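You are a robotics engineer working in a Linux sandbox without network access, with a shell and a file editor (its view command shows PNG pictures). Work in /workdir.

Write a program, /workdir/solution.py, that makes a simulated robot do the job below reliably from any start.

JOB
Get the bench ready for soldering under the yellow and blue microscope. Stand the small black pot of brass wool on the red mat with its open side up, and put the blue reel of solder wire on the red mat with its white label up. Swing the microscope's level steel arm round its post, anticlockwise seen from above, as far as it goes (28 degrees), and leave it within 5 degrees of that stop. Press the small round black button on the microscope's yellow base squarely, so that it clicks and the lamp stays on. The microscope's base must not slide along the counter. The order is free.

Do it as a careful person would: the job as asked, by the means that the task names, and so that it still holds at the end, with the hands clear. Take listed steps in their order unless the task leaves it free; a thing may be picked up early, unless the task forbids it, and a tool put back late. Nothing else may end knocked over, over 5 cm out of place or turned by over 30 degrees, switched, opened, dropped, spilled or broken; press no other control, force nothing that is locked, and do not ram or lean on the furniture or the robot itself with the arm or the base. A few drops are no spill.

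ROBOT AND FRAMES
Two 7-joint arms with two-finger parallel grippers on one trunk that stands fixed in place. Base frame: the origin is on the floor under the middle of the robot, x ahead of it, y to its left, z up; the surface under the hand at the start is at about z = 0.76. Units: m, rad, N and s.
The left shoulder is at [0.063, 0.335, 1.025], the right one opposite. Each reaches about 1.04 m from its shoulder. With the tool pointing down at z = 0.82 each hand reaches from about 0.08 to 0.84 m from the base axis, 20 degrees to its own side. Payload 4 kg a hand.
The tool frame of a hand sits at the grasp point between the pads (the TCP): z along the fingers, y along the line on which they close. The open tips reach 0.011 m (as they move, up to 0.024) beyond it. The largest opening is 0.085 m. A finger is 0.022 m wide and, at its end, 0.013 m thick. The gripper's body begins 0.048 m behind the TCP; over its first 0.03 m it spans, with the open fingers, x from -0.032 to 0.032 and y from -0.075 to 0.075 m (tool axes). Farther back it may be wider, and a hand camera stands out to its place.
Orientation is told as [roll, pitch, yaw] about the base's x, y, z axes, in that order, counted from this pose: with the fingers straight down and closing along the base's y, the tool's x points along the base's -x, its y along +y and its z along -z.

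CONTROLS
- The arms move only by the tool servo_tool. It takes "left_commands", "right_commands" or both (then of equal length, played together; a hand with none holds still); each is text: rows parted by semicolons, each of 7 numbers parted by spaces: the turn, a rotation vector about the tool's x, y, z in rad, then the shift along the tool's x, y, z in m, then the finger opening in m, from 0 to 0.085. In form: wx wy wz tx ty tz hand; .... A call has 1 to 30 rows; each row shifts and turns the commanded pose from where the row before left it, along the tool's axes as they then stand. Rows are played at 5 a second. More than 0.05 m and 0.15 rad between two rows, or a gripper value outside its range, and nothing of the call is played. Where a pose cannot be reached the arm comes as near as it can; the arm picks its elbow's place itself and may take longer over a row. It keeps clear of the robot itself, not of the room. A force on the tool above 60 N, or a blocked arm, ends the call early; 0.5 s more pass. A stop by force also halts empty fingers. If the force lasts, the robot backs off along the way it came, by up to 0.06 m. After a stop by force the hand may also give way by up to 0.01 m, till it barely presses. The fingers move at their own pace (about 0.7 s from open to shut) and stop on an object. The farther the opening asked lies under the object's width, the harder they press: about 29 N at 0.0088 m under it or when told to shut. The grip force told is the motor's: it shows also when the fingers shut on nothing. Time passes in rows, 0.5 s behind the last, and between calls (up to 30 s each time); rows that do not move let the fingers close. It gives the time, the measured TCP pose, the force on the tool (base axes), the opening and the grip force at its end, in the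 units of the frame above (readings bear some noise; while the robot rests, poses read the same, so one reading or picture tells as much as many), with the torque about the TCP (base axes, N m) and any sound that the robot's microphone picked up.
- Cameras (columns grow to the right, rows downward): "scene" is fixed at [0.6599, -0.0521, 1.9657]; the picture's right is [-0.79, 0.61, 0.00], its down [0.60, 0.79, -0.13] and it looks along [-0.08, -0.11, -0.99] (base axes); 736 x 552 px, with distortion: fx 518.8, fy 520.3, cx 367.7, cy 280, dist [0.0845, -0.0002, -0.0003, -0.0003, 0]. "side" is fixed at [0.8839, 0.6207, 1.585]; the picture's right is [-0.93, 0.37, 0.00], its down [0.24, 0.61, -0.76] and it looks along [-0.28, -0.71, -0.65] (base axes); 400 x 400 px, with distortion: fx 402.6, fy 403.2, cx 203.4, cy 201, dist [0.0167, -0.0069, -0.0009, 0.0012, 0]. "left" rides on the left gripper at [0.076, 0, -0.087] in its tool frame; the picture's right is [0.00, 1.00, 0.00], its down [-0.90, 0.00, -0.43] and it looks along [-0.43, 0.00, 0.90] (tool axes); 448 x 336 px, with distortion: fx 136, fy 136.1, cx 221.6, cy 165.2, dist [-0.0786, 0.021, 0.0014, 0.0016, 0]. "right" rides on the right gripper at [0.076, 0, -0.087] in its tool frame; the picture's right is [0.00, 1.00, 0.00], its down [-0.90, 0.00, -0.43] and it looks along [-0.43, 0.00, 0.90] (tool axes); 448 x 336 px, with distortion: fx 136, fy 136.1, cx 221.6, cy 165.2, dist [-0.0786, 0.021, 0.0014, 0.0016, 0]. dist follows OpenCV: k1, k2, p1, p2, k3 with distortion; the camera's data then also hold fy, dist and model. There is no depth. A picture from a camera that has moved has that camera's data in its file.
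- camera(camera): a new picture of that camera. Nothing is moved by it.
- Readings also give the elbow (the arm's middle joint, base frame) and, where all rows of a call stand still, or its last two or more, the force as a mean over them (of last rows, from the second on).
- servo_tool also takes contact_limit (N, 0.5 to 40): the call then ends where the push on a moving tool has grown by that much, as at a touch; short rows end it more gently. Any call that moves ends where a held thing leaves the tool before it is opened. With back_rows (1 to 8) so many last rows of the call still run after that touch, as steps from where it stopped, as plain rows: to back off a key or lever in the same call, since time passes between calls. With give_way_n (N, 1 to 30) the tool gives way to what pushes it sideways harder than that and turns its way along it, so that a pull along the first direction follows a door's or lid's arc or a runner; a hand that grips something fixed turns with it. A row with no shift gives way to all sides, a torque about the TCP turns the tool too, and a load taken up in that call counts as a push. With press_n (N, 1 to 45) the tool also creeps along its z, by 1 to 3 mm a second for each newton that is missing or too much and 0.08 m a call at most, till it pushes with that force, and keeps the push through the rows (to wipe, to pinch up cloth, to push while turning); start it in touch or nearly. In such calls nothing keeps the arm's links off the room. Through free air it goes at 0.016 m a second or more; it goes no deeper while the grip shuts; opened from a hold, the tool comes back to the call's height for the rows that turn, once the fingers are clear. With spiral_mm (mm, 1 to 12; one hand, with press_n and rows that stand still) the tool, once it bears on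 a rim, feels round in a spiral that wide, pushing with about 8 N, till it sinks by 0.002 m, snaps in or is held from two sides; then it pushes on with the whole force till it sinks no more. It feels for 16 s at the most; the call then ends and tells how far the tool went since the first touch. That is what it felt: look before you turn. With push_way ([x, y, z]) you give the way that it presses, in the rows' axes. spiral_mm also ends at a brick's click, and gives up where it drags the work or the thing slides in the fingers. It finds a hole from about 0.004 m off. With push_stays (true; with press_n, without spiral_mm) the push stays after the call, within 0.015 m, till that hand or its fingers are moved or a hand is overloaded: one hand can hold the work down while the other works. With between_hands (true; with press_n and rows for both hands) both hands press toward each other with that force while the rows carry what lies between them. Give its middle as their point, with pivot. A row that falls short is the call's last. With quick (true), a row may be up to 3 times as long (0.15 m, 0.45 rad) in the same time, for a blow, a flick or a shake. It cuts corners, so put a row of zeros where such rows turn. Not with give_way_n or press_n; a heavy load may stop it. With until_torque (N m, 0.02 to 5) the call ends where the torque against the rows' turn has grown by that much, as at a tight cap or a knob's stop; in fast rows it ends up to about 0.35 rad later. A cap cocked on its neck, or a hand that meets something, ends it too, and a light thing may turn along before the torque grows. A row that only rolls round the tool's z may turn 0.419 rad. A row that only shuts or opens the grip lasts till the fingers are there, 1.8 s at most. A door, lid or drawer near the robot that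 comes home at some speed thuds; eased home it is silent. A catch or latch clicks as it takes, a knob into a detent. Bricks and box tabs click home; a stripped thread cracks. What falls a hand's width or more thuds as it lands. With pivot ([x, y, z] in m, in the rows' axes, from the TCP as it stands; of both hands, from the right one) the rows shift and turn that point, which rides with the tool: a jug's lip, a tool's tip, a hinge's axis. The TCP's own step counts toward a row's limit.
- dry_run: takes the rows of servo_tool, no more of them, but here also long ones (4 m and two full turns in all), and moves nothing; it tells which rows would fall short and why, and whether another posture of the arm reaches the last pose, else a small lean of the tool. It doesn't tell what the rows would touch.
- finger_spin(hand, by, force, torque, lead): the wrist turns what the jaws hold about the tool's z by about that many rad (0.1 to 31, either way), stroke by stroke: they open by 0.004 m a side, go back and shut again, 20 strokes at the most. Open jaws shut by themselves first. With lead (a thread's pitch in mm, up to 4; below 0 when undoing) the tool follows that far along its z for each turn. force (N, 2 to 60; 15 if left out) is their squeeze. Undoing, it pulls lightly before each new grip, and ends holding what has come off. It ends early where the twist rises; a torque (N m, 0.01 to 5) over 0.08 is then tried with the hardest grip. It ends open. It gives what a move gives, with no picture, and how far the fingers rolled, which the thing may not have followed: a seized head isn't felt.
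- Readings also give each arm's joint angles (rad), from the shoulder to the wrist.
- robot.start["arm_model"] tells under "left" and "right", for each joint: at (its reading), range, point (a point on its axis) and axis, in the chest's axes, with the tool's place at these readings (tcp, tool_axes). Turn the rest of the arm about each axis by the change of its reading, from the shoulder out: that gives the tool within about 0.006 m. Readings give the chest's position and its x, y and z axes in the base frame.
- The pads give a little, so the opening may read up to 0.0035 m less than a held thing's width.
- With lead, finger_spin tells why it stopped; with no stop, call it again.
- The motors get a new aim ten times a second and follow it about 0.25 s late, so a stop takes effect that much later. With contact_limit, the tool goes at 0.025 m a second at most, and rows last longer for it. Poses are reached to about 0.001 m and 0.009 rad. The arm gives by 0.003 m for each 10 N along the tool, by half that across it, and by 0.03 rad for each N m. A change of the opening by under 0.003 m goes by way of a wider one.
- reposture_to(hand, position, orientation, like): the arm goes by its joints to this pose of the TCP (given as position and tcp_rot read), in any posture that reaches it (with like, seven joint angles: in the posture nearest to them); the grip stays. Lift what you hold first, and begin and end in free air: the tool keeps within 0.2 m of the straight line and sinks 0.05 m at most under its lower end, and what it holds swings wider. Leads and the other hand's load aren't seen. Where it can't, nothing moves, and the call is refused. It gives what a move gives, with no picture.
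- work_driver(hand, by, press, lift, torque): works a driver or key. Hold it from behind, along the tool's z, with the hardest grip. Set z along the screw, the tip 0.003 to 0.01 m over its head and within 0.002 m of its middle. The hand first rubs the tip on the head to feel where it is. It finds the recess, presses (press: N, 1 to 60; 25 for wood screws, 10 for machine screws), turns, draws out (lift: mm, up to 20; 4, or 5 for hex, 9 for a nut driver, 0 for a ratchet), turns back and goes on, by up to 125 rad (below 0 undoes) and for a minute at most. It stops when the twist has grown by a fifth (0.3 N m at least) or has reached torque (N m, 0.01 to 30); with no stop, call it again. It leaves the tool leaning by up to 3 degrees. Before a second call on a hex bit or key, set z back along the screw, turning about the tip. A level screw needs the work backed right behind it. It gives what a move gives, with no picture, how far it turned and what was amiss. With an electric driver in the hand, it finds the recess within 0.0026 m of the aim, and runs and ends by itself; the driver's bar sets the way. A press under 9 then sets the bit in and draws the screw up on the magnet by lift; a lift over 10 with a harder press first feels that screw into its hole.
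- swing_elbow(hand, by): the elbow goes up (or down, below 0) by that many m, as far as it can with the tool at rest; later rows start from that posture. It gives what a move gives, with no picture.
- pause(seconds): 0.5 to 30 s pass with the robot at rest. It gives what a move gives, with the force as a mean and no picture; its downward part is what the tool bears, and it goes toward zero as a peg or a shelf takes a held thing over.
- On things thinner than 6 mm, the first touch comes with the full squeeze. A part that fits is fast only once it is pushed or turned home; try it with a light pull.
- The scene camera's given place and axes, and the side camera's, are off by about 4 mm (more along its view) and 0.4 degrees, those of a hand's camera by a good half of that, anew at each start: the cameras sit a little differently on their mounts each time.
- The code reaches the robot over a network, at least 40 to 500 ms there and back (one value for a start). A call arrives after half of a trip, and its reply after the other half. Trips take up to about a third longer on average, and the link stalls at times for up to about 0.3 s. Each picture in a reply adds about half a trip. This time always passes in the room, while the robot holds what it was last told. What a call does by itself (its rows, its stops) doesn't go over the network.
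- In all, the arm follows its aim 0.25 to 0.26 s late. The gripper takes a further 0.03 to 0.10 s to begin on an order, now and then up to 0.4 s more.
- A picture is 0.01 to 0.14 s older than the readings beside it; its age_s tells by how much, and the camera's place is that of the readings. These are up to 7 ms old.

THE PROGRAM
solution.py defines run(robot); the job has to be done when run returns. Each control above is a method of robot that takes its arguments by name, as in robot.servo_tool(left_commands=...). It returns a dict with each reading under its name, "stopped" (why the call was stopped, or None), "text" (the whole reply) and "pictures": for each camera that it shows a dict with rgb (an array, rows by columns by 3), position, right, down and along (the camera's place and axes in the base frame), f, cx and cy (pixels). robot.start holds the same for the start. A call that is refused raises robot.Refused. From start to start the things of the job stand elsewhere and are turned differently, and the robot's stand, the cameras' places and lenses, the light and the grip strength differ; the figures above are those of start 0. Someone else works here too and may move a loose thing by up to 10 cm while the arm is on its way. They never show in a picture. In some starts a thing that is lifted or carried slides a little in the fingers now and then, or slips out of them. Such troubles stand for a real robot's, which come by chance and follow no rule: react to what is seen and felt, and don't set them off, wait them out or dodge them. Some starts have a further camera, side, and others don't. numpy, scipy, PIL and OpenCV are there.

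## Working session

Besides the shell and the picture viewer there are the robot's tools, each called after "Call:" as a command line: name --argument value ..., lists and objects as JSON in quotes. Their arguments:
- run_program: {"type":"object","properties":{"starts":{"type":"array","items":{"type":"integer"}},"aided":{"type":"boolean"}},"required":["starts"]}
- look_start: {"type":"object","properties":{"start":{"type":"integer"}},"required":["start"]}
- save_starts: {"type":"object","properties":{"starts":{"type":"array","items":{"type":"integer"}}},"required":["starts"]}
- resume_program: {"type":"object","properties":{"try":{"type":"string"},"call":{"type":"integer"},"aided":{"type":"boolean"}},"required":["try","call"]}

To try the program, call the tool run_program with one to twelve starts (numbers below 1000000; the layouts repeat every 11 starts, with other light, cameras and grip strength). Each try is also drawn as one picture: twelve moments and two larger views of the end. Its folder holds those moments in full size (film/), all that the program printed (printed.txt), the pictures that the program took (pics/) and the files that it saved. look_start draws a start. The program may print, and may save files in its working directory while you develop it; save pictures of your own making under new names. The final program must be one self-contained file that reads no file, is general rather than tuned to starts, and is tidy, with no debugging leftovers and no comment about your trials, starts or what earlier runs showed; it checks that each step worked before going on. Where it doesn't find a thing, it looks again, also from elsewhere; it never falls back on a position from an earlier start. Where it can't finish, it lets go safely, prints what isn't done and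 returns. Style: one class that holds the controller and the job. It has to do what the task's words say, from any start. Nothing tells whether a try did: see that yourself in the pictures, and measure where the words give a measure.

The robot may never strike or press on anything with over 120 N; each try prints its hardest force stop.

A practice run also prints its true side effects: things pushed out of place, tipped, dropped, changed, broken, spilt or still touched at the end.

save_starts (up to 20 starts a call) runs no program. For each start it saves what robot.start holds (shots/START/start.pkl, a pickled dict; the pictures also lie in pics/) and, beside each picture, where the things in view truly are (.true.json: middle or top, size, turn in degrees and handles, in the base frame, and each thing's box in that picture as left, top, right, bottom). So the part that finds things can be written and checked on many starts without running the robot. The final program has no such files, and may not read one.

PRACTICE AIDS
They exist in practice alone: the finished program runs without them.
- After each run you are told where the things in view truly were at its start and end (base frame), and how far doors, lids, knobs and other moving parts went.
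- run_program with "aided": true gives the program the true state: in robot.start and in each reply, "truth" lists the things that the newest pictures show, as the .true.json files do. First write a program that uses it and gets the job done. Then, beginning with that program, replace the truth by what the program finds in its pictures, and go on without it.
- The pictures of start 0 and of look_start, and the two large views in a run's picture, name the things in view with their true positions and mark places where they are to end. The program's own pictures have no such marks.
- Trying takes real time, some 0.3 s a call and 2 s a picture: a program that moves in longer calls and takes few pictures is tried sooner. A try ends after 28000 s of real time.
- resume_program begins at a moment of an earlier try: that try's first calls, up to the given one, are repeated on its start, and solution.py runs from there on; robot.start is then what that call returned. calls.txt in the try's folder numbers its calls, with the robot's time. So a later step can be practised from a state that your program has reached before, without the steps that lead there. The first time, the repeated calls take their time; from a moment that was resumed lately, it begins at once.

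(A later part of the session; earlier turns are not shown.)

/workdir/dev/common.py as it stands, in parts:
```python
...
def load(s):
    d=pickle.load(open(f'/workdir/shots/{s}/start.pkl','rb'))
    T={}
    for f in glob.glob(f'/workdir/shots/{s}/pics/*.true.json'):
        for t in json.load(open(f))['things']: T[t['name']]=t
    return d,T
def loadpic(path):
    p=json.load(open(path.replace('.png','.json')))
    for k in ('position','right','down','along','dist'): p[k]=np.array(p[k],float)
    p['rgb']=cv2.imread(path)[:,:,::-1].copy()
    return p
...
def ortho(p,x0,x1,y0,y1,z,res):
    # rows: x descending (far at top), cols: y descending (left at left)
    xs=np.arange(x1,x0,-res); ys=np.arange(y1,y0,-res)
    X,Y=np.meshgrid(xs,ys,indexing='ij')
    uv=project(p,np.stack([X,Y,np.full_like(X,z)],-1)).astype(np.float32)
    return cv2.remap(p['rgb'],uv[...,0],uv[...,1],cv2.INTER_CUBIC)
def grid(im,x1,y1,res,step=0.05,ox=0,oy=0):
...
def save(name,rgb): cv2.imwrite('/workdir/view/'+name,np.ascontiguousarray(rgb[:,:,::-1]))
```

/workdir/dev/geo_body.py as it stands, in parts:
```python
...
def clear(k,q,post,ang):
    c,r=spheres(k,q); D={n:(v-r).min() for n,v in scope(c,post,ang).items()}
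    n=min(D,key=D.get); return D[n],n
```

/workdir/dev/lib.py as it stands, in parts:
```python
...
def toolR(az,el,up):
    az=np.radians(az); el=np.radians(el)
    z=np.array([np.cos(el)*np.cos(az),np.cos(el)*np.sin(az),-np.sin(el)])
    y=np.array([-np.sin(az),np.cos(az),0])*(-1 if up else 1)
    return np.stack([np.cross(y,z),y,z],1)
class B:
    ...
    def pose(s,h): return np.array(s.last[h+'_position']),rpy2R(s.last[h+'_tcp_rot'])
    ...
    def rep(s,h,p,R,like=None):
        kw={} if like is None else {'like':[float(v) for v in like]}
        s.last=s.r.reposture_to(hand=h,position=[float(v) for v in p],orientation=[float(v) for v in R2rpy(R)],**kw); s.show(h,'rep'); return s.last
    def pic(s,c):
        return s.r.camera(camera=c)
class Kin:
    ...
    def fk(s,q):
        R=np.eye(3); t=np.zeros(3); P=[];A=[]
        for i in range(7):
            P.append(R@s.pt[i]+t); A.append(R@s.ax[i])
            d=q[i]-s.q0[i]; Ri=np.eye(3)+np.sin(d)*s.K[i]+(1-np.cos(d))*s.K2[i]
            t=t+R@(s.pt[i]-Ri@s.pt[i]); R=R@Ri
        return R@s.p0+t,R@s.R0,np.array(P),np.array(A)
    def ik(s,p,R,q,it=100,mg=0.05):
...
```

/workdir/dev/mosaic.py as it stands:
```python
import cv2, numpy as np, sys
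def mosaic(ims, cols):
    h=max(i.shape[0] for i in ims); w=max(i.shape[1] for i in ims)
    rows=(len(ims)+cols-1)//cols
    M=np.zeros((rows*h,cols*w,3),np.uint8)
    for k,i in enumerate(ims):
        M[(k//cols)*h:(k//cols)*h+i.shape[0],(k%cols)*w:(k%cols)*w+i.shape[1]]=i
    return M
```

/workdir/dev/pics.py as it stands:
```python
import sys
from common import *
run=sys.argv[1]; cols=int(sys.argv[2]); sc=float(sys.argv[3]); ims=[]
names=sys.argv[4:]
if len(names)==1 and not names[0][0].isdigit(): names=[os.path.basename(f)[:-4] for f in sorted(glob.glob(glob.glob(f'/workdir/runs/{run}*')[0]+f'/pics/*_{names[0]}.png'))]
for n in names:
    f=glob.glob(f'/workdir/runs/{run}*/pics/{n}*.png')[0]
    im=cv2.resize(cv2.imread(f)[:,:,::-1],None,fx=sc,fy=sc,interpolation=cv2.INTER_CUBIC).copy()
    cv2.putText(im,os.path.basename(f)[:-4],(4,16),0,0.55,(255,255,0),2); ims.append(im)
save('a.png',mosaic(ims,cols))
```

View /workdir/view/a.png

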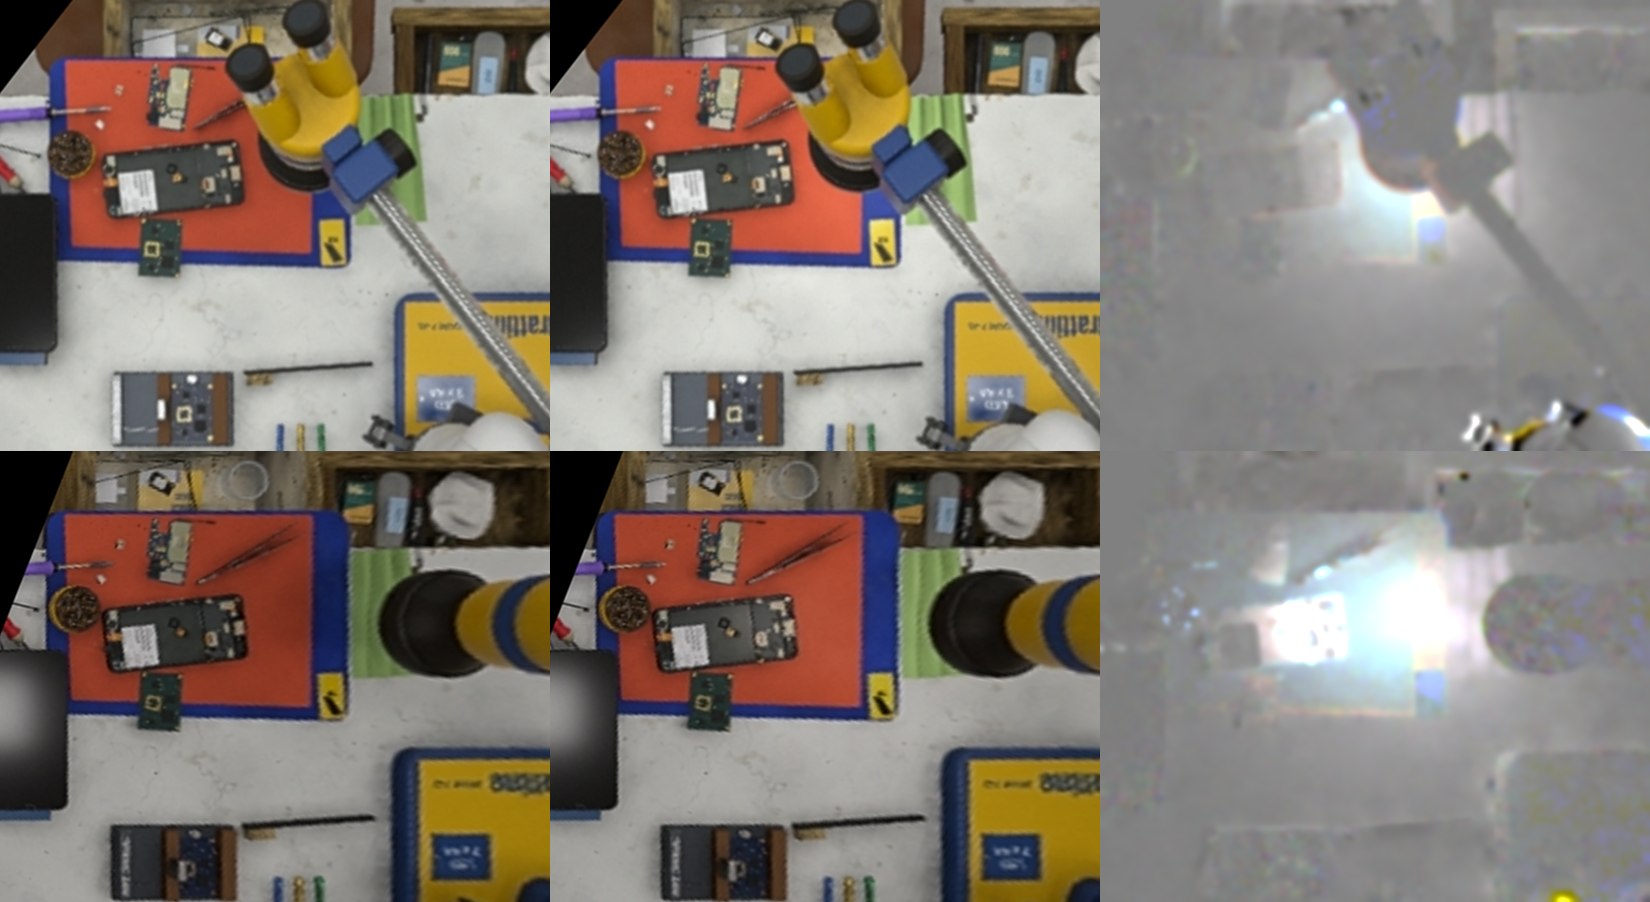

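View /workdir/view/b.png

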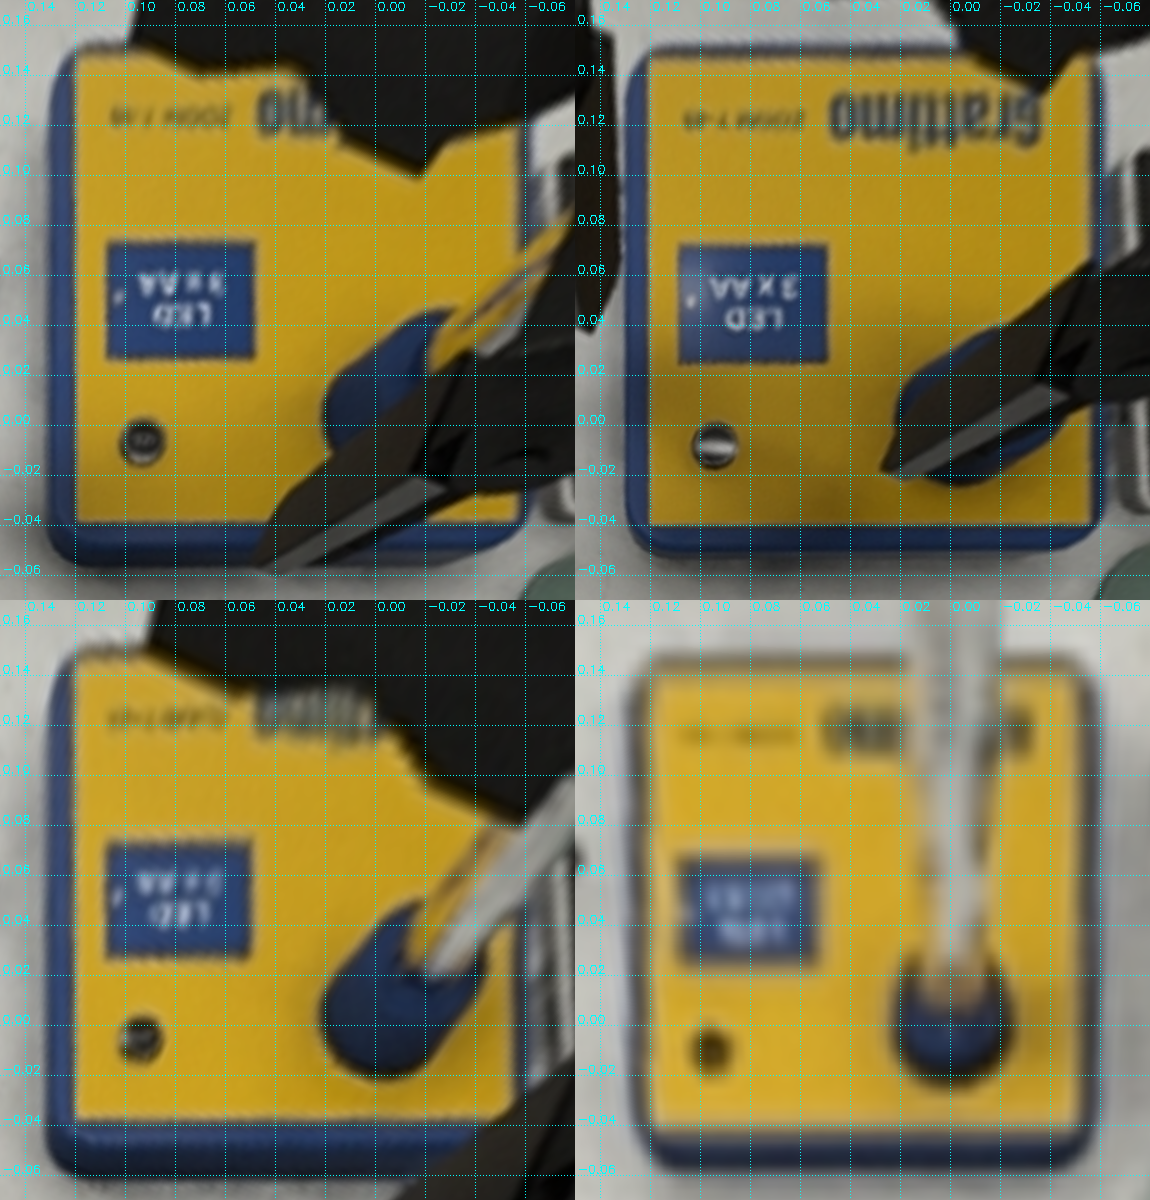

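```bash
cd /workdir/dev; cat > servo_fit.py <<'E'
from common import *
from lib import *
import re,sys
np.set_printoptions(precision=3,suppress=True)
d,T=load(0)
def swivel(k,q):
    p,R,P,A=k.fk(q); n=P[5]-P[1]; n/=np.linalg.norm(n); e=P[3]-P[1]; e-=n*(e@n)
    up=np.array([0,0,1.])-n*n[2]; up/=np.linalg.norm(up); left=np.cross(up,n)
    return np.degrees(np.arctan2(e@left,e@up))
for run in sys.argv[1:]:
  last={h:np.array(d[h+'_joint angles']) for h in('left','right')}
  for l in open(glob.glob(f'../runs/{run}*/printed.txt')[0]):
    m=re.match(r'(go|press) t \S+ (left|right) .* q (\[.*?\])',l)
    if not m: continue
    h=m[2]; q1=np.array(eval(m[3])); k=Kin(d,h); q=last[h].copy(); q0=q.copy(); last[h]=q1
    if np.abs(q1-q).max()<0.1: continue
    p0,Ra,_,_=k.fk(q); p1,Rb,_,_=k.fk(q1); rv=Rot.from_matrix(Ra.T@Rb).as_rotvec()
    for t in np.linspace(0,1,30)[1:]:
        q,ok=k.ik(p0+(p1-p0)*t,Ra@Rot.from_rotvec(rv*t).as_matrix(),q,mg=0)
    print(h,'dq',q1-q0,'err',q-q1,'swivel %.0f -> %.0f (model %.0f)'%(swivel(k,q0),swivel(k,q1),swivel(k,q)))
E
python3 servo_fit.py 004 005
```

```text
left dq [-0.044 -0.02  -0.031 -0.002  0.019 -0.356  0.11 ] err [ 0.006 -0.001  0.012  0.    -0.007 -0.     0.003] swivel 7 -> 8 (model 8)
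left dq [-0.036 -0.047 -0.025  0.065  0.037 -0.402  0.096] err [ 0.006 -0.001  0.01   0.    -0.006 -0.     0.003] swivel 8 -> 8 (model 8)
left dq [-0.063 -0.033 -0.024  0.016  0.033 -0.373  0.096] err [ 0.008 -0.001  0.015  0.    -0.011 -0.001  0.006] swivel 8 -> 8 (model 8)
left dq [ 0.005 -0.033  0.047  0.031  0.133 -0.384 -0.004] err [ 0.01  -0.001  0.016  0.    -0.02  -0.001  0.014] swivel 8 -> 6 (model 6)
left dq [ 0.202 -0.005  0.338 -0.007 -0.463  0.009 -1.088] err [-0.016  0.    -0.025 -0.001  0.028 -0.001 -0.02 ] swivel 6 -> -2 (model -2)
left dq [ 0.274  0.016  0.426  0.019 -0.405  0.017 -1.302] err [-0.002 -0.    -0.003  0.     0.002 -0.001 -0.001] swivel -2 -> -14 (model -14)
left dq [ 0.195  0.043  0.358  0.007 -0.384  0.073 -1.338] err [-0.008 -0.003 -0.016  0.     0.014 -0.004 -0.007] swivel -13 -> -24 (model -24)
left dq [ 0.567 -1.079  1.122  0.756  0.442  0.051  0.572] err [ 0.001 -0.001 -0.    -0.     0.001  0.001 -0.002] swivel 7 -> 64 (model 64)
right dq [ 0.771  0.217  0.447  0.056  0.159 -0.258 -0.804] err [-0.004  0.004 -0.011  0.     0.006  0.002 -0.006] swivel -24 -> -30 (model -31)
right dq [ 0.103  0.23   0.18   0.265  0.216 -0.426 -0.147] err [-0.005  0.005 -0.01  -0.     0.008  0.004 -0.007] swivel -30 -> -33 (model -33)
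right dq [ 0.016  0.19   0.057 -0.222  0.093  0.042  0.101] err [ 0.008 -0.007  0.018  0.    -0.016 -0.008  0.011] swivel -33 -> -37 (model -36)
right dq [-0.032  0.054  0.012 -0.115  0.007  0.043  0.103] err [-0.001  0.001 -0.004 -0.     0.003  0.002 -0.002] swivel -37 -> -38 (model -39)
right dq [ 0.023 -0.253 -0.076  0.34  -0.087 -0.091 -0.22 ] err [-0.004  0.004 -0.008 -0.     0.006  0.003 -0.005] swivel -38 -> -33 (model -33)
right dq [-0.175 -0.325 -0.224 -0.56  -0.299  0.758  0.288] err [ 0.    -0.     0.001  0.    -0.    -0.     0.   ] swivel -33 -> -29 (model -29)
right dq [ 0.381  0.051  0.37  -0.157  0.091  0.127 -1.101] err [-0.009  0.004 -0.02  -0.     0.009  0.003 -0.007] swivel -29 -> -24 (model -24)
right dq [-0.555 -0.279  0.049  0.475 -0.625 -0.914 -0.354] err [ 0.022 -0.003  0.028  0.001 -0.009  0.001  0.006] swivel -24 -> -8 (model -7)
right dq [ 0.167  0.387  0.089 -0.218  0.166 -0.201  0.005] err [-0.005  0.002 -0.011 -0.     0.01  -0.    -0.007] swivel -8 -> -21 (model -21)
right dq [ 0.059  0.131  0.042  0.061  0.038 -0.192  0.009] err [-0.001  0.001 -0.003 -0.     0.003  0.    -0.002] swivel -21 -> -22 (model -22)
right dq [-0.055 -0.1   -0.028 -0.161 -0.041  0.234 -0.021] err [-0.002  0.002 -0.006  0.     0.005 -0.    -0.003] swivel -37 -> -36 (model -36)
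```

```bash
cd /workdir; cat > dev/e3.py <<'E'
def posture(k,p,R,side,seed):
    q=np.array(seed,float)
    for _ in range(200):
        pp,RR,P,A=k.fk(q)
        n=p-0.3095*R[:,2]-P[1]; left=np.array([-n[1],n[0],0])/np.hypot(n[0],n[1])
        e=np.r_[p-pp,0.3*Rot.from_matrix(R@RR.T).as_rotvec(),side-(P[3]-P[1])@left]
        if np.linalg.norm(e)<2e-4: return q
        row=np.cross(A,P[3]-P)@left; row[3:]=0
        J=np.r_[np.cross(A,pp-P).T,0.3*A.T,row[None]]
        dq=np.linalg.solve(J.T@J+1e-4*np.eye(7),J.T@e); dq*=min(1,0.3/np.abs(dq).max()); q=np.clip(q+dq,k.lim[:,0]+.05,k.lim[:,1]-.05)
    print('no ik'); return q
def run(robot):
    b=B(robot); h='right'; k=Kin(robot.start,h)
    post=np.array([0.6,-0.27,0.76]); aim={}
    b.pose=lambda h: aim[h] if h in aim else B.pose(b,h)
    def cl(): print('   clear',clear(k,b.last['right_joint angles'],post,66))
    def go(p,R,w=None,**kw):
        r=b.go(h,p,R,w,**kw)
        if r['stopped']: aim.pop(h,None); print(r['text'])
        else: aim[h]=(np.array(p,float),R)
        print('   err',np.round(np.array(r['right_position'])-p,4),r.get('heard')); cl(); return r
    def jm(q,n):
        q0=np.array(b.last['right_joint angles'])
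        for i in range(1,n+1):
            qi=q0+(q-q0)*i/n; p,R,_,_=k.fk(qi); r=b.rep(h,p,R,qi); print('  want',np.round(qi,3),np.round(p,4)); aim[h]=(p,R)
        print(r['text']); cl()
    def lane(xy,az,z,back): 
        a=np.radians(az); return post+[xy[0]-back*np.cos(a),xy[1]-back*np.sin(a),z]
    go([0.5,-0.2,1.2],toolR(50,55,True),0.075)
    for name,c,az,hz,spot,paz in (('pot',(0.432,-0.174),75,0.030,(0.283,0.245),21),('reel',(0.2495,-0.116),115,0.023,(0.222,0.25),26)):
        R=toolR(az,24,True); a=np.radians(az); g=np.array([c[0]-0.007*np.cos(a),c[1]-0.007*np.sin(a),0.76])
        q=posture(k,g+[0,0,0.2],R,0,[-0.3,0.6,0,2.0,1.2,-1.3,0]); print(q)
        jm(q,3); b.pic(h)
        go(g+[0,0,0.062],R,0.075,step=0.02); b.pic(h); b.pic('side')
        go(g+[0,0,hz],R,step=0.003,contact_limit=4); b.pic(h)
        go(g+[0,0,hz],R,0.036); b.pic(h)
        go(g+[0,0,0.062],R,step=0.005); b.pic(h)
        go([0.42,-0.13,0.822],toolR(70,24,True),step=0.015,turn=0.06)
        go([0.52,-0.11,0.822],toolR(40,24,True),step=0.015,turn=0.06)
        R=toolR(paz,24,True)
        go(lane(spot,paz,0.062,0.24),R,step=0.015,turn=0.06); b.pic(h)
        go(lane(spot,paz,0.062,0.12),R,step=0.005,contact_limit=5); b.pic(h)
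        go(lane(spot,paz,0.062,0.007),R,step=0.005,contact_limit=5); b.pic(h)
        go(lane(spot,paz,hz+0.012,0.007),R,step=0.004,contact_limit=3)
        r=go(lane(spot,paz,hz-0.002,0.007),R,step=0.0006,contact_limit=3); b.pic(h); b.pic('side'); b.pic('scene')
        p,_=b.pose(h); go(p,R,0.062); b.pic(h)
        go(lane(spot,paz,0.062,0.007),R,step=0.004,contact_limit=5); b.pic(h)
        go(lane(spot,paz,0.062,0.07),R,0.085,step=0.005,contact_limit=5); b.pic(h)
        go(lane(spot,paz,0.062,0.24),R,0.075,step=0.005,contact_limit=5)
        go([0.52,-0.11,0.822],toolR(40,24,True),step=0.015,turn=0.06)
        go([0.42,-0.13,0.95],toolR(70,24,True),step=0.015,turn=0.06)
    b.pic('scene'); b.pic('side')
E
cat dev/lib.py dev/geo_body.py dev/e3.py > solution.py; tail -4 runs/005_start0/calls.txt
```

```text
77 77.7 s servo_tool
78 77.8 s camera
79 77.8 s camera
80 77.9 s camera
```

Call:
resume_program --try "005_start0" --call 77 --aided true

```text
start 0: the program ran to its end; ended at 155 s after 73 calls; force stops 0; side effects: green driver was pushed out of place; microscope was pushed out of place; board brush was pushed out of place; picture: runs/006_start0/film.png
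truly, at the start (base frame, m): brass wool pot middle [0.432, -0.174, 0.774], turned 128.0 degrees; red silicone mat middle [0.887, 0.064, 0.764], turned 90.0 degrees; solder reel middle [0.261, -0.11, 0.771], turned 28.0 degrees; microscope arm middle [0.724, -0.173, 1.021], turned to 0.0 degrees (shut 0.0, open 28.0); microscope lamp key middle [0.59, -0.175, 0.783], slid to -0.0 (shut 0.0, open 0.002); microscope stand middle [0.65, -0.235, 0.93], turned 90.0 degrees; stock bottle cap middle [0.52, -0.485, 0.894], turned 90.0 degrees; brass wool middle [0.432, -0.174, 0.779], slid to -0.0 (shut 0.0, open 0.011); white parts tray middle [0.535, 0.09, 0.766], turned 90.0 degrees; blue precision screwdriver middle [0.565, -0.025, 0.763], turned 178.0 degrees; holder's sprung jaw middle [0.635, 0.089, 0.776], slid to 0.0027 (shut 0.0, open 0.036); gold precision screwdriver middle [0.565, -0.047, 0.763], turned -180.0 degrees; navy donor board middle [0.635, 0.061, 0.769], turned 90.0 degrees; green scrap tray middle [0.535, 0.2, 0.766], turned 90.0 degrees; alcohol stock bottle middle [0.52, -0.485, 0.829], turned 90.0 degrees; board holder middle [0.635, 0.08, 0.769], turned 90.0 degrees
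truly, at the end (base frame, m): brass wool pot middle [0.361, -0.087, 0.774], turned 138.0 degrees; red silicone mat middle [0.887, 0.064, 0.764], turned 90.0 degrees; solder reel middle [0.241, -0.111, 0.771], turned 29.0 degrees; microscope arm middle [0.722, -0.216, 1.021], turned to 14.3 degrees (shut 0.0, open 28.0); microscope lamp key middle [0.713, -0.106, 0.783], slid to -0.0 (shut 0.0, open 0.002); microscope stand middle [0.643, -0.154, 0.93], turned -10.0 degrees; brass wool middle [0.361, -0.087, 0.779], slid to -0.0 (shut 0.0, open 0.011); blue precision screwdriver middle [0.568, -0.013, 0.763], turned 172.0 degrees; gold precision screwdriver middle [0.579, -0.023, 0.763], turned 172.0 degrees; white parts tray middle [0.535, 0.09, 0.766], turned 90.0 degrees; green precision screwdriver middle [0.639, -0.041, 0.763], turned 167.0 degrees; glass wash dish middle [0.519, -0.39, 0.775], turned 90.0 degrees; navy donor board middle [0.635, 0.061, 0.769], turned 90.0 degrees; board holder middle [0.635, 0.08, 0.769], turned 90.0 degrees; holder's sprung jaw middle [0.635, 0.089, 0.776], slid to 0.0027 (shut 0.0, open 0.036); board brush middle [0.715, -0.044, 0.765], turned 130.0 degrees
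truly, parts that move: microscope arm turns from 0 (shut) to 28 (open) degrees: 0 at the start, 0 to 28 on the way, 14.3 at the end; microscope lamp key slides from 0 (shut) to 2 (open) mm: -0 at the start, -0 to 1.5 on the way, -0 at the end; brass wool slides from 0 (shut) to 11 (open) mm: -0 at the start, -0 to -0 on the way, -0 at the end; holder's sprung jaw slides from 0 (shut) to 36 (open) mm: 2.7 at the start, 2.7 to 2.7 on the way, 2.7 at the end; focus knob turns from 0 (shut) to 300 (open) degrees: -0 at the start, -0 to -0 on the way, -0 at the end; microscope head slides from 0 (shut) to 40 (open) mm: -0 at the start, -0 to -0 on the way, -0 at the end; meter dial turns from 0 (shut) to 90 (open) degrees: 0 at the start, 0 to 0 on the way, 0 at the end
 [0.0, 1.0, 0.0], [0.0, 0.0, 1.0]]
stopped in row 13 (right hand): the force on the tool changed by as much as was asked; the commanded pose now lies on the row's line, as far along as the tool got
   err [-0.1702 -0.0726 -0.0006] None
   clear (np.float64(0.0188377317325802), 'base')
go t 147.6 right [0.6455, -0.0957, 0.8211] [-0.005, 1.154, -2.695] F [-0.2, 0.1, 0.3] T [-0.02, -0.01, -0.03] w 0.085 0.0 q [0.082, 1.018, -0.319, 2.155, 0.072, -1.124, 0.293] stop stopped in row 2 (right hand): the force on the tool changed by as much as was asked; the commanded pose now lies on the row's line, as far along as the tool got []
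t: 147.6
left_position: [0.2487, 0.5192, 1.1497]
left_tcp_rot: [0.0, 0.0, 0.0]
left_wrist_force: [-0.2, 0.3, -0.3]
left_ft_torque: [0.0, -0.02, -0.02]
left_gripper_width: 0.0852
left_finger_force: 0.1
left_joint angles: [1.077, -0.639, 0.935, 1.653, 0.524, 1.862, 3.056]
left_elbow: [-0.0507, 0.5516, 1.3656]
right_position: [0.6455, -0.0957, 0.8211]
right_tcp_rot: [-0.005, 1.154, -2.695]
right_wrist_force: [-0.2, 0.1, 0.3]
right_ft_torque: [-0.02, -0.01, -0.03]
right_gripper_width: 0.085
right_finger_force: 0.0
right_joint angles: [0.082, 1.018, -0.319, 2.155, 0.072, -1.124, 0.293]
right_elbow: [0.4171, -0.3076, 1.2471]
right joints allow a turn about the tool's z of: [5.236, -5.236]
chest position: [0.0, 0.0, 1.0249]
chest axes: [[1.0, 0.0, 0.0], [0.0, 1.0, 0.0], [0.0, 0.0, 1.0]]
stopped in row 2 (right hand): the force on the tool changed by as much as was asked; the commanded pose now lies on the row's line, as far along as the tool got
   err [-0.1136 -0.045  -0.0009] None
   clear (np.float64(0.01784232915020137), 'base')
go t 150.2 right [0.6065, -0.1258, 0.8219] [-0.005, 1.154, -2.697] F [0.0, 0.0, 0.8] T [-0.01, -0.02, 0.01] w 0.0748 0.0 q [0.037, 1.023, -0.3, 2.3, 0.127, -1.264, 0.298] stop None []
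   err [ 0.0002 -0.0006 -0.0001] None
   clear (np.float64(0.033940134363551436), 'post')
go t 152.0 right [0.5209, -0.1092, 0.8227] [0.005, 1.148, -2.442] F [-0.6, 1.7, -1.3] T [-0.04, -0.08, -0.09] w 0.0748 0.1 q [-0.033, 1.054, -0.246, 2.475, 0.443, -1.37, 0.389] stop None []
   err [0.0009 0.0008 0.0007] None
   clear (np.float64(0.0405475076714185), 'base')
go t 154.8 right [0.4207, -0.1289, 0.9489] [0.014, 1.15, -1.913] F [0.5, 0.3, 0.2] T [0.03, 0.03, 0.01] w 0.0748 0.2 q [-0.454, 0.565, -0.281, 2.423, 1.529, -0.986, -0.171] stop None []
   err [ 0.0007  0.0011 -0.0011] None
   clear (np.float64(0.11259564748503244), 'collar')
```

```bash
cd /workdir; grep -E '^(go|rep|  |no ik|\[|stopped)' runs/006_start0/printed.txt | cut -c1-230 | head -70
```

```text
go t 79.5 right [0.4999, -0.1987, 1.2003] [0.007, 0.609, -2.273] F [-0.2, -0.7, -0.7] T [0.07, 0.01, -0.02] w 0.0756 0.2 q [-0.939, 0.084, -1.004, 1.497, -0.387, 1.183, 0.89] stop None []
   err [-0.0001  0.0013  0.0003] None
   clear (np.float64(0.1255151855729645), 'post')
[-0.37833992  0.55050399  0.02673339  2.26162774  1.83618475 -1.23265255
rep t 82.5 right [0.6463, -0.4423, 1.1148] [0.628, 0.587, -2.365] F [-0.4, -0.4, 1.2] T [-0.02, -0.01, -0.01] w 0.0756 0.0 q [-0.717, 0.232, -0.611, 1.749, 0.295, 0.377, 0.531] stop None []
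  want [-0.752  0.24  -0.66   1.752  0.354  0.378  0.479] [ 0.6461 -0.4418  1.1148]
rep t 85.6 right [0.6725, -0.3804, 1.0386] [0.892, 0.696, -1.812] F [0.3, 0.1, -0.5] T [-0.01, 0.01, -0.03] w 0.0756 0.1 q [-0.564, 0.394, -0.321, 2.009, 1.075, -0.422, 0.084] stop None []
  want [-0.565  0.395 -0.317  2.007  1.095 -0.427  0.067] [ 0.6724 -0.3809  1.0386]
rep t 89.2 right [0.4369, -0.1885, 0.9619] [0.018, 1.152, -1.85] F [9.7, -10.5, 3.5] T [0.08, -0.09, -0.48] w 0.0786 9.5 q [-0.394, 0.543, 0.03, 2.264, 1.822, -1.229, -0.344] stop None []
  want [-0.378  0.551  0.027  2.262  1.836 -1.233 -0.344] [ 0.4302 -0.1808  0.96  ]
   clear (np.float64(0.07532220462057741), 'collar')
go t 91.3 right [0.438, -0.1858, 0.8266] [0.033, 1.154, -1.822] F [14.2, -6.2, 6.3] T [0.0, -0.13, -0.31] w 0.0786 9.6 q [-0.387, 0.962, 0.028, 2.246, 1.658, -1.169, 0.089] stop None []
   err [ 0.0078 -0.005   0.0046] None
   clear (np.float64(0.06898300613862773), 'base')
go t 92.6 right [0.4393, -0.1865, 0.8253] [0.032, 1.155, -1.829] F [4.0, -1.5, -0.9] T [0.0, 0.1, -0.06] w 0.0761 1.9 q [-0.389, 0.967, 0.024, 2.246, 1.651, -1.169, 0.093] stop stopped in row 3 (right hand): the force on the tool 
stopped in row 3 (right hand): the force on the tool changed by as much as was asked; the commanded pose now lies on the row's line, as far along as the tool got
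   err [ 0.0091 -0.0057  0.0353] None
   clear (np.float64(0.06775894136939244), 'base')
go t 93.9 right [0.4525, -0.1952, 0.8164] [0.188, 1.194, -1.723] F [26.7, -22.9, 43.5] T [0.16, -1.1, -0.91] w 0.0439 20.9 q [-0.428, 1.033, 0.012, 2.232, 1.602, -1.204, 0.208] stop None []
   err [ 0.0223 -0.0144  0.0264] None
   clear (np.float64(0.055225120877804415), 'base')
go t 96.0 right [0.433, -0.184, 0.8206] [-0.002, 1.15, -1.845] F [7.7, -3.8, -4.0] T [-0.08, 0.04, -0.19] w 0.0379 4.0 q [-0.393, 0.976, 0.016, 2.248, 1.663, -1.154, 0.091] stop None []
   err [ 0.0028 -0.0032 -0.0014] None
   clear (np.float64(0.06843683001606607), 'base')
go t 97.5 right [0.4236, -0.1341, 0.8217] [0.012, 1.149, -1.918] F [8.3, -6.4, 1.0] T [0.1, 0.03, -0.11] w 0.0384 5.5 q [-0.295, 1.002, -0.049, 2.402, 1.353, -1.148, 0.297] stop None []
   err [ 0.0036 -0.0041 -0.0003] None
   clear (np.float64(0.08061348062880669), 'base')
go t 99.8 right [0.5076, -0.1066, 0.8206] [0.007, 1.161, -2.428] F [-14.2, 2.2, -2.1] T [-0.02, -0.43, 0.05] w 0.0416 5.2 q [-0.019, 1.089, -0.23, 2.506, 0.457, -1.44, 0.415] stop None []
   err [-0.0124  0.0034 -0.0014] None
   clear (np.float64(0.04275138461814587), 'base')
go t 102.4 right [0.6439, -0.0963, 0.8204] [0.012, 1.155, -2.752] F [-12.7, 11.9, -3.3] T [-0.52, -0.32, -0.36] w 0.0408 4.6 q [0.152, 1.018, -0.305, 2.166, -0.054, -1.175, 0.286] stop None []
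   err [-0.015   0.0147 -0.0016] None
   clear (np.float64(0.017687372677896447), 'base')
go t 103.3 right [0.6429, -0.0948, 0.8198] [0.017, 1.155, -2.744] F [-3.3, 2.1, 0.3] T [0.02, -0.13, -0.1] w 0.038 1.4 q [0.157, 1.019, -0.304, 2.166, -0.056, -1.178, 0.288] stop stopped in row 1 (right hand): the force on the too
stopped in row 1 (right hand): the force on the tool changed by as much as was asked; the commanded pose now lies on the row's line, as far along as the tool got
   err [-0.1281 -0.0268 -0.0022] None
   clear (np.float64(0.017713111520849957), 'base')
go t 104.4 right [0.6432, -0.0929, 0.8195] [0.016, 1.155, -2.747] F [-0.7, 0.6, 0.1] T [-0.01, -0.06, -0.05] w 0.0369 0.1 q [0.164, 1.021, -0.304, 2.162, -0.063, -1.18, 0.288] stop stopped in row 2 (right hand): the force on the t
stopped in row 2 (right hand): the force on the tool changed by as much as was asked; the commanded pose now lies on the row's line, as far along as the tool got
   err [-0.2333 -0.0654 -0.0025] None
   clear (np.float64(0.01766480637390965), 'base')
go t 105.5 right [0.6434, -0.0928, 0.8195] [0.017, 1.157, -2.745] F [-1.7, -1.1, 0.3] T [0.03, -0.06, -0.01] w 0.0369 0.5 q [0.166, 1.021, -0.304, 2.162, -0.063, -1.18, 0.288] stop stopped in row 2 (right hand): the force on the t
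stopped in row 2 (right hand): the force on the tool changed by as much as was asked; the commanded pose now lies on the row's line, as far along as the tool got
   err [-0.2331 -0.0653  0.0175] None
   clear (np.float64(0.01789868426213101), 'base')
go t 106.6 right [0.6434, -0.0928, 0.8196] [0.017, 1.157, -2.745] F [-1.1, 0.0, 0.0] T [-0.01, -0.06, -0.02] w 0.0369 0.1 q [0.166, 1.021, -0.304, 2.162, -0.063, -1.18, 0.288] stop stopped in row 3 (right hand): the force on the t
stopped in row 3 (right hand): the force on the tool changed by as much as was asked; the commanded pose now lies on the row's line, as far along as the tool got
   err [-0.2331 -0.0653  0.0316] None
   clear (np.float64(0.01789868426213101), 'base')
go t 107.7 right [0.6433, -0.093, 0.8198] [-0.004, 1.154, -2.773] F [-0.6, -1.0, 0.6] T [-0.01, 0.0, 0.03] w 0.0623 0.2 q [0.166, 1.019, -0.307, 2.162, -0.073, -1.175, 0.283] stop None []
   err [-0.0001 -0.0002  0.0002] None
   clear (np.float64(0.017985150533358772), 'base')
go t 108.8 right [0.6432, -0.0926, 0.8199] [-0.002, 1.154, -2.771] F [0.3, -0.2, -0.3] T [0.0, 0.01, -0.01] w 0.0623 0.0 q [0.168, 1.018, -0.307, 2.162, -0.075, -1.175, 0.283] stop stopped in row 2 (right hand): the force on the t
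stopped in row 2 (right hand): the force on the tool changed by as much as was asked; the commanded pose now lies on the row's line, as far along as the tool got
   err [-0.2333 -0.0651 -0.0021] None
   clear (np.float64(0.018539931244309624), 'base')
go t 109.9 right [0.6432, -0.0927, 0.8198] [-0.002, 1.154, -2.771] F [0.2, -1.0, -0.4] T [0.0, 0.03, 0.03] w 0.0853 0.1 q [0.169, 1.018, -0.305, 2.162, -0.075, -1.176, 0.281] stop stopped in row 2 (right hand): the force on the to
stopped in row 2 (right hand): the force on the tool changed by as much as was asked; the commanded pose now lies on the row's line, as far along as the tool got
   err [-0.1744 -0.0426 -0.0022] None
   clear (np.float64(0.01840664468941354), 'base')
go t 111.3 right [0.6443, -0.0961, 0.8209] [0.001, 1.154, -2.768] F [0.5, -0.4, 0.9] T [0.0, 0.01, 0.02] w 0.0752 0.1 q [0.161, 1.014, -0.302, 2.164, -0.065, -1.171, 0.279] stop stopped in row 4 (right hand): the force on the tool
stopped in row 4 (right hand): the force on the tool changed by as much as was asked; the commanded pose now lies on the row's line, as far along as the tool got
   err [-0.0146  0.0149 -0.0011] None
   clear (np.float64(0.018711942029409234), 'base')
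go t 113.7 right [0.5204, -0.1077, 0.8204] [-0.009, 1.148, -2.461] F [0.7, -1.2, 1.1] T [0.0, 0.03, 0.04] w 0.0752 0.2 q [0.0, 1.058, -0.216, 2.475, 0.438, -1.393, 0.36] stop None []
   err [ 0.0004  0.0023 -0.0016] None
   clear (np.float64(0.03804010112477911), 'base')
go t 116.4 right [0.4208, -0.1277, 0.9507] [0.004, 1.145, -1.929] F [0.0, 1.0, 0.1] T [-0.05, -0.01, 0.03] w 0.0752 0.1 q [-0.414, 0.548, -0.236, 2.426, 1.522, -1.007, -0.187] stop None []
   err [0.0008 0.0023 0.0007] None
   clear (np.float64(0.11277118584668101), 'collar')
```

View /workdir/runs/006_start0/film.png

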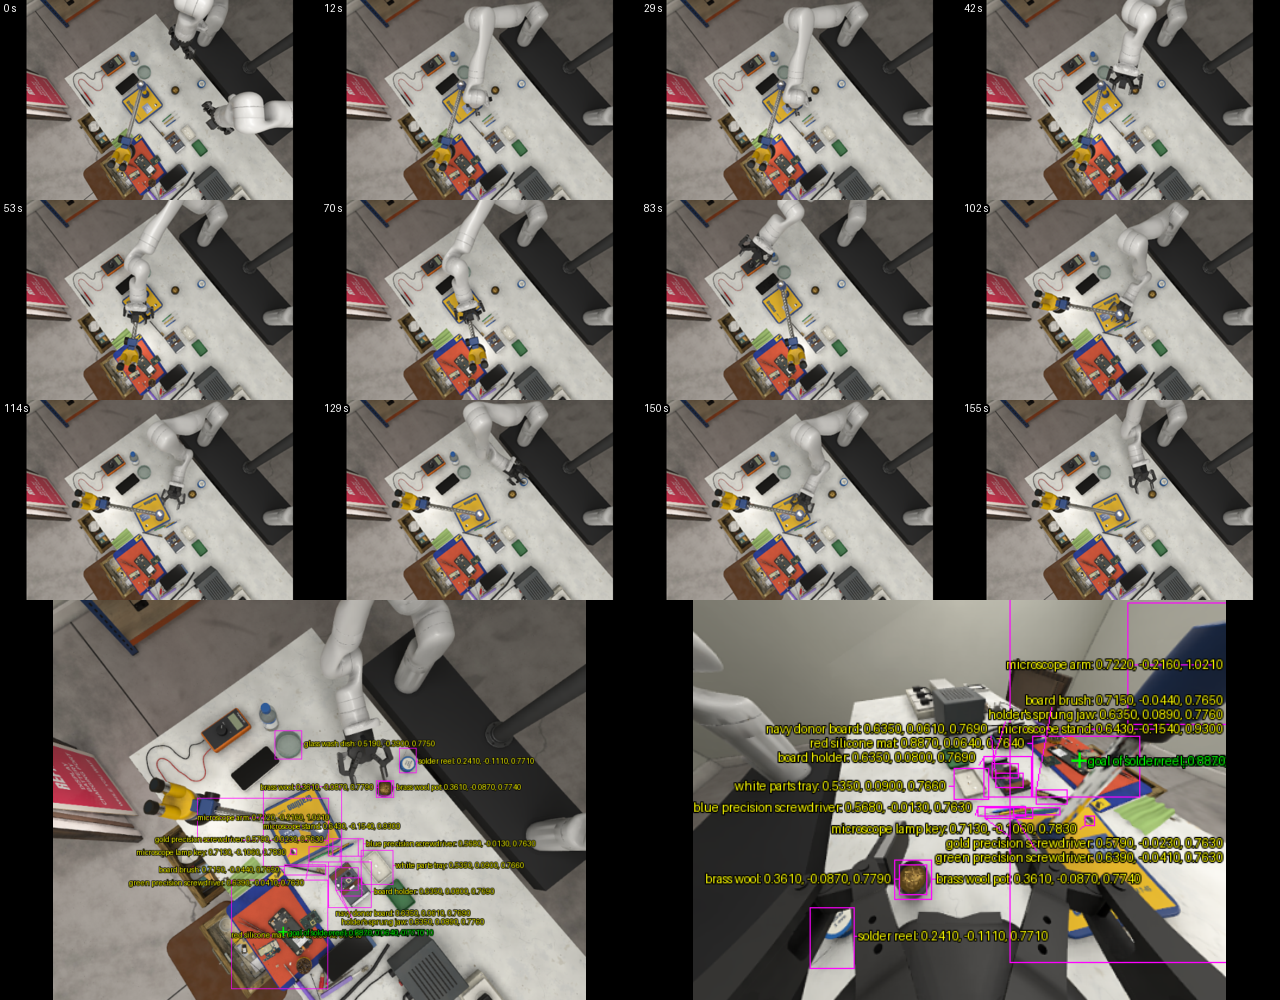

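```bash
cd /workdir/dev; cat > v3.py <<'E'
from common import *
ims=[]
for name,z in (('brass wool pot',0.788),('solder reel',0.782)):
  for s in range(20):
    d,T=load(s); x,y,_=T[name]['centre']
    ims.append(ortho(d['pictures']['scene'],x-0.05,x+0.05,y-0.05,y+0.05,z,0.000667)[:150,:150])
top=mosaic(ims,10)
ims=[]
for f,c,z in (('005_start0/pics/006',(0.432,-0.174),0.788),('005_start0/pics/008',(0.432,-0.174),0.788),('005_start0/pics/004',(0.25,-0.115),0.782)):
    p=loadpic('../runs/'+f+'_right.png'); x,y=c
    ims.append(grid(ortho(p,x-0.05,x+0.05,y-0.05,y+0.05,z,0.0002)[:500,:500],0.05,0.05,0.0002,0.01))
save('a.png',np.vstack([top,mosaic(ims,3)]))
E
python3 v3.py; cp ../view/a.png ../view/b.png; python3 pics.py 006 5 0.7 right
```

```text
(no output)
```

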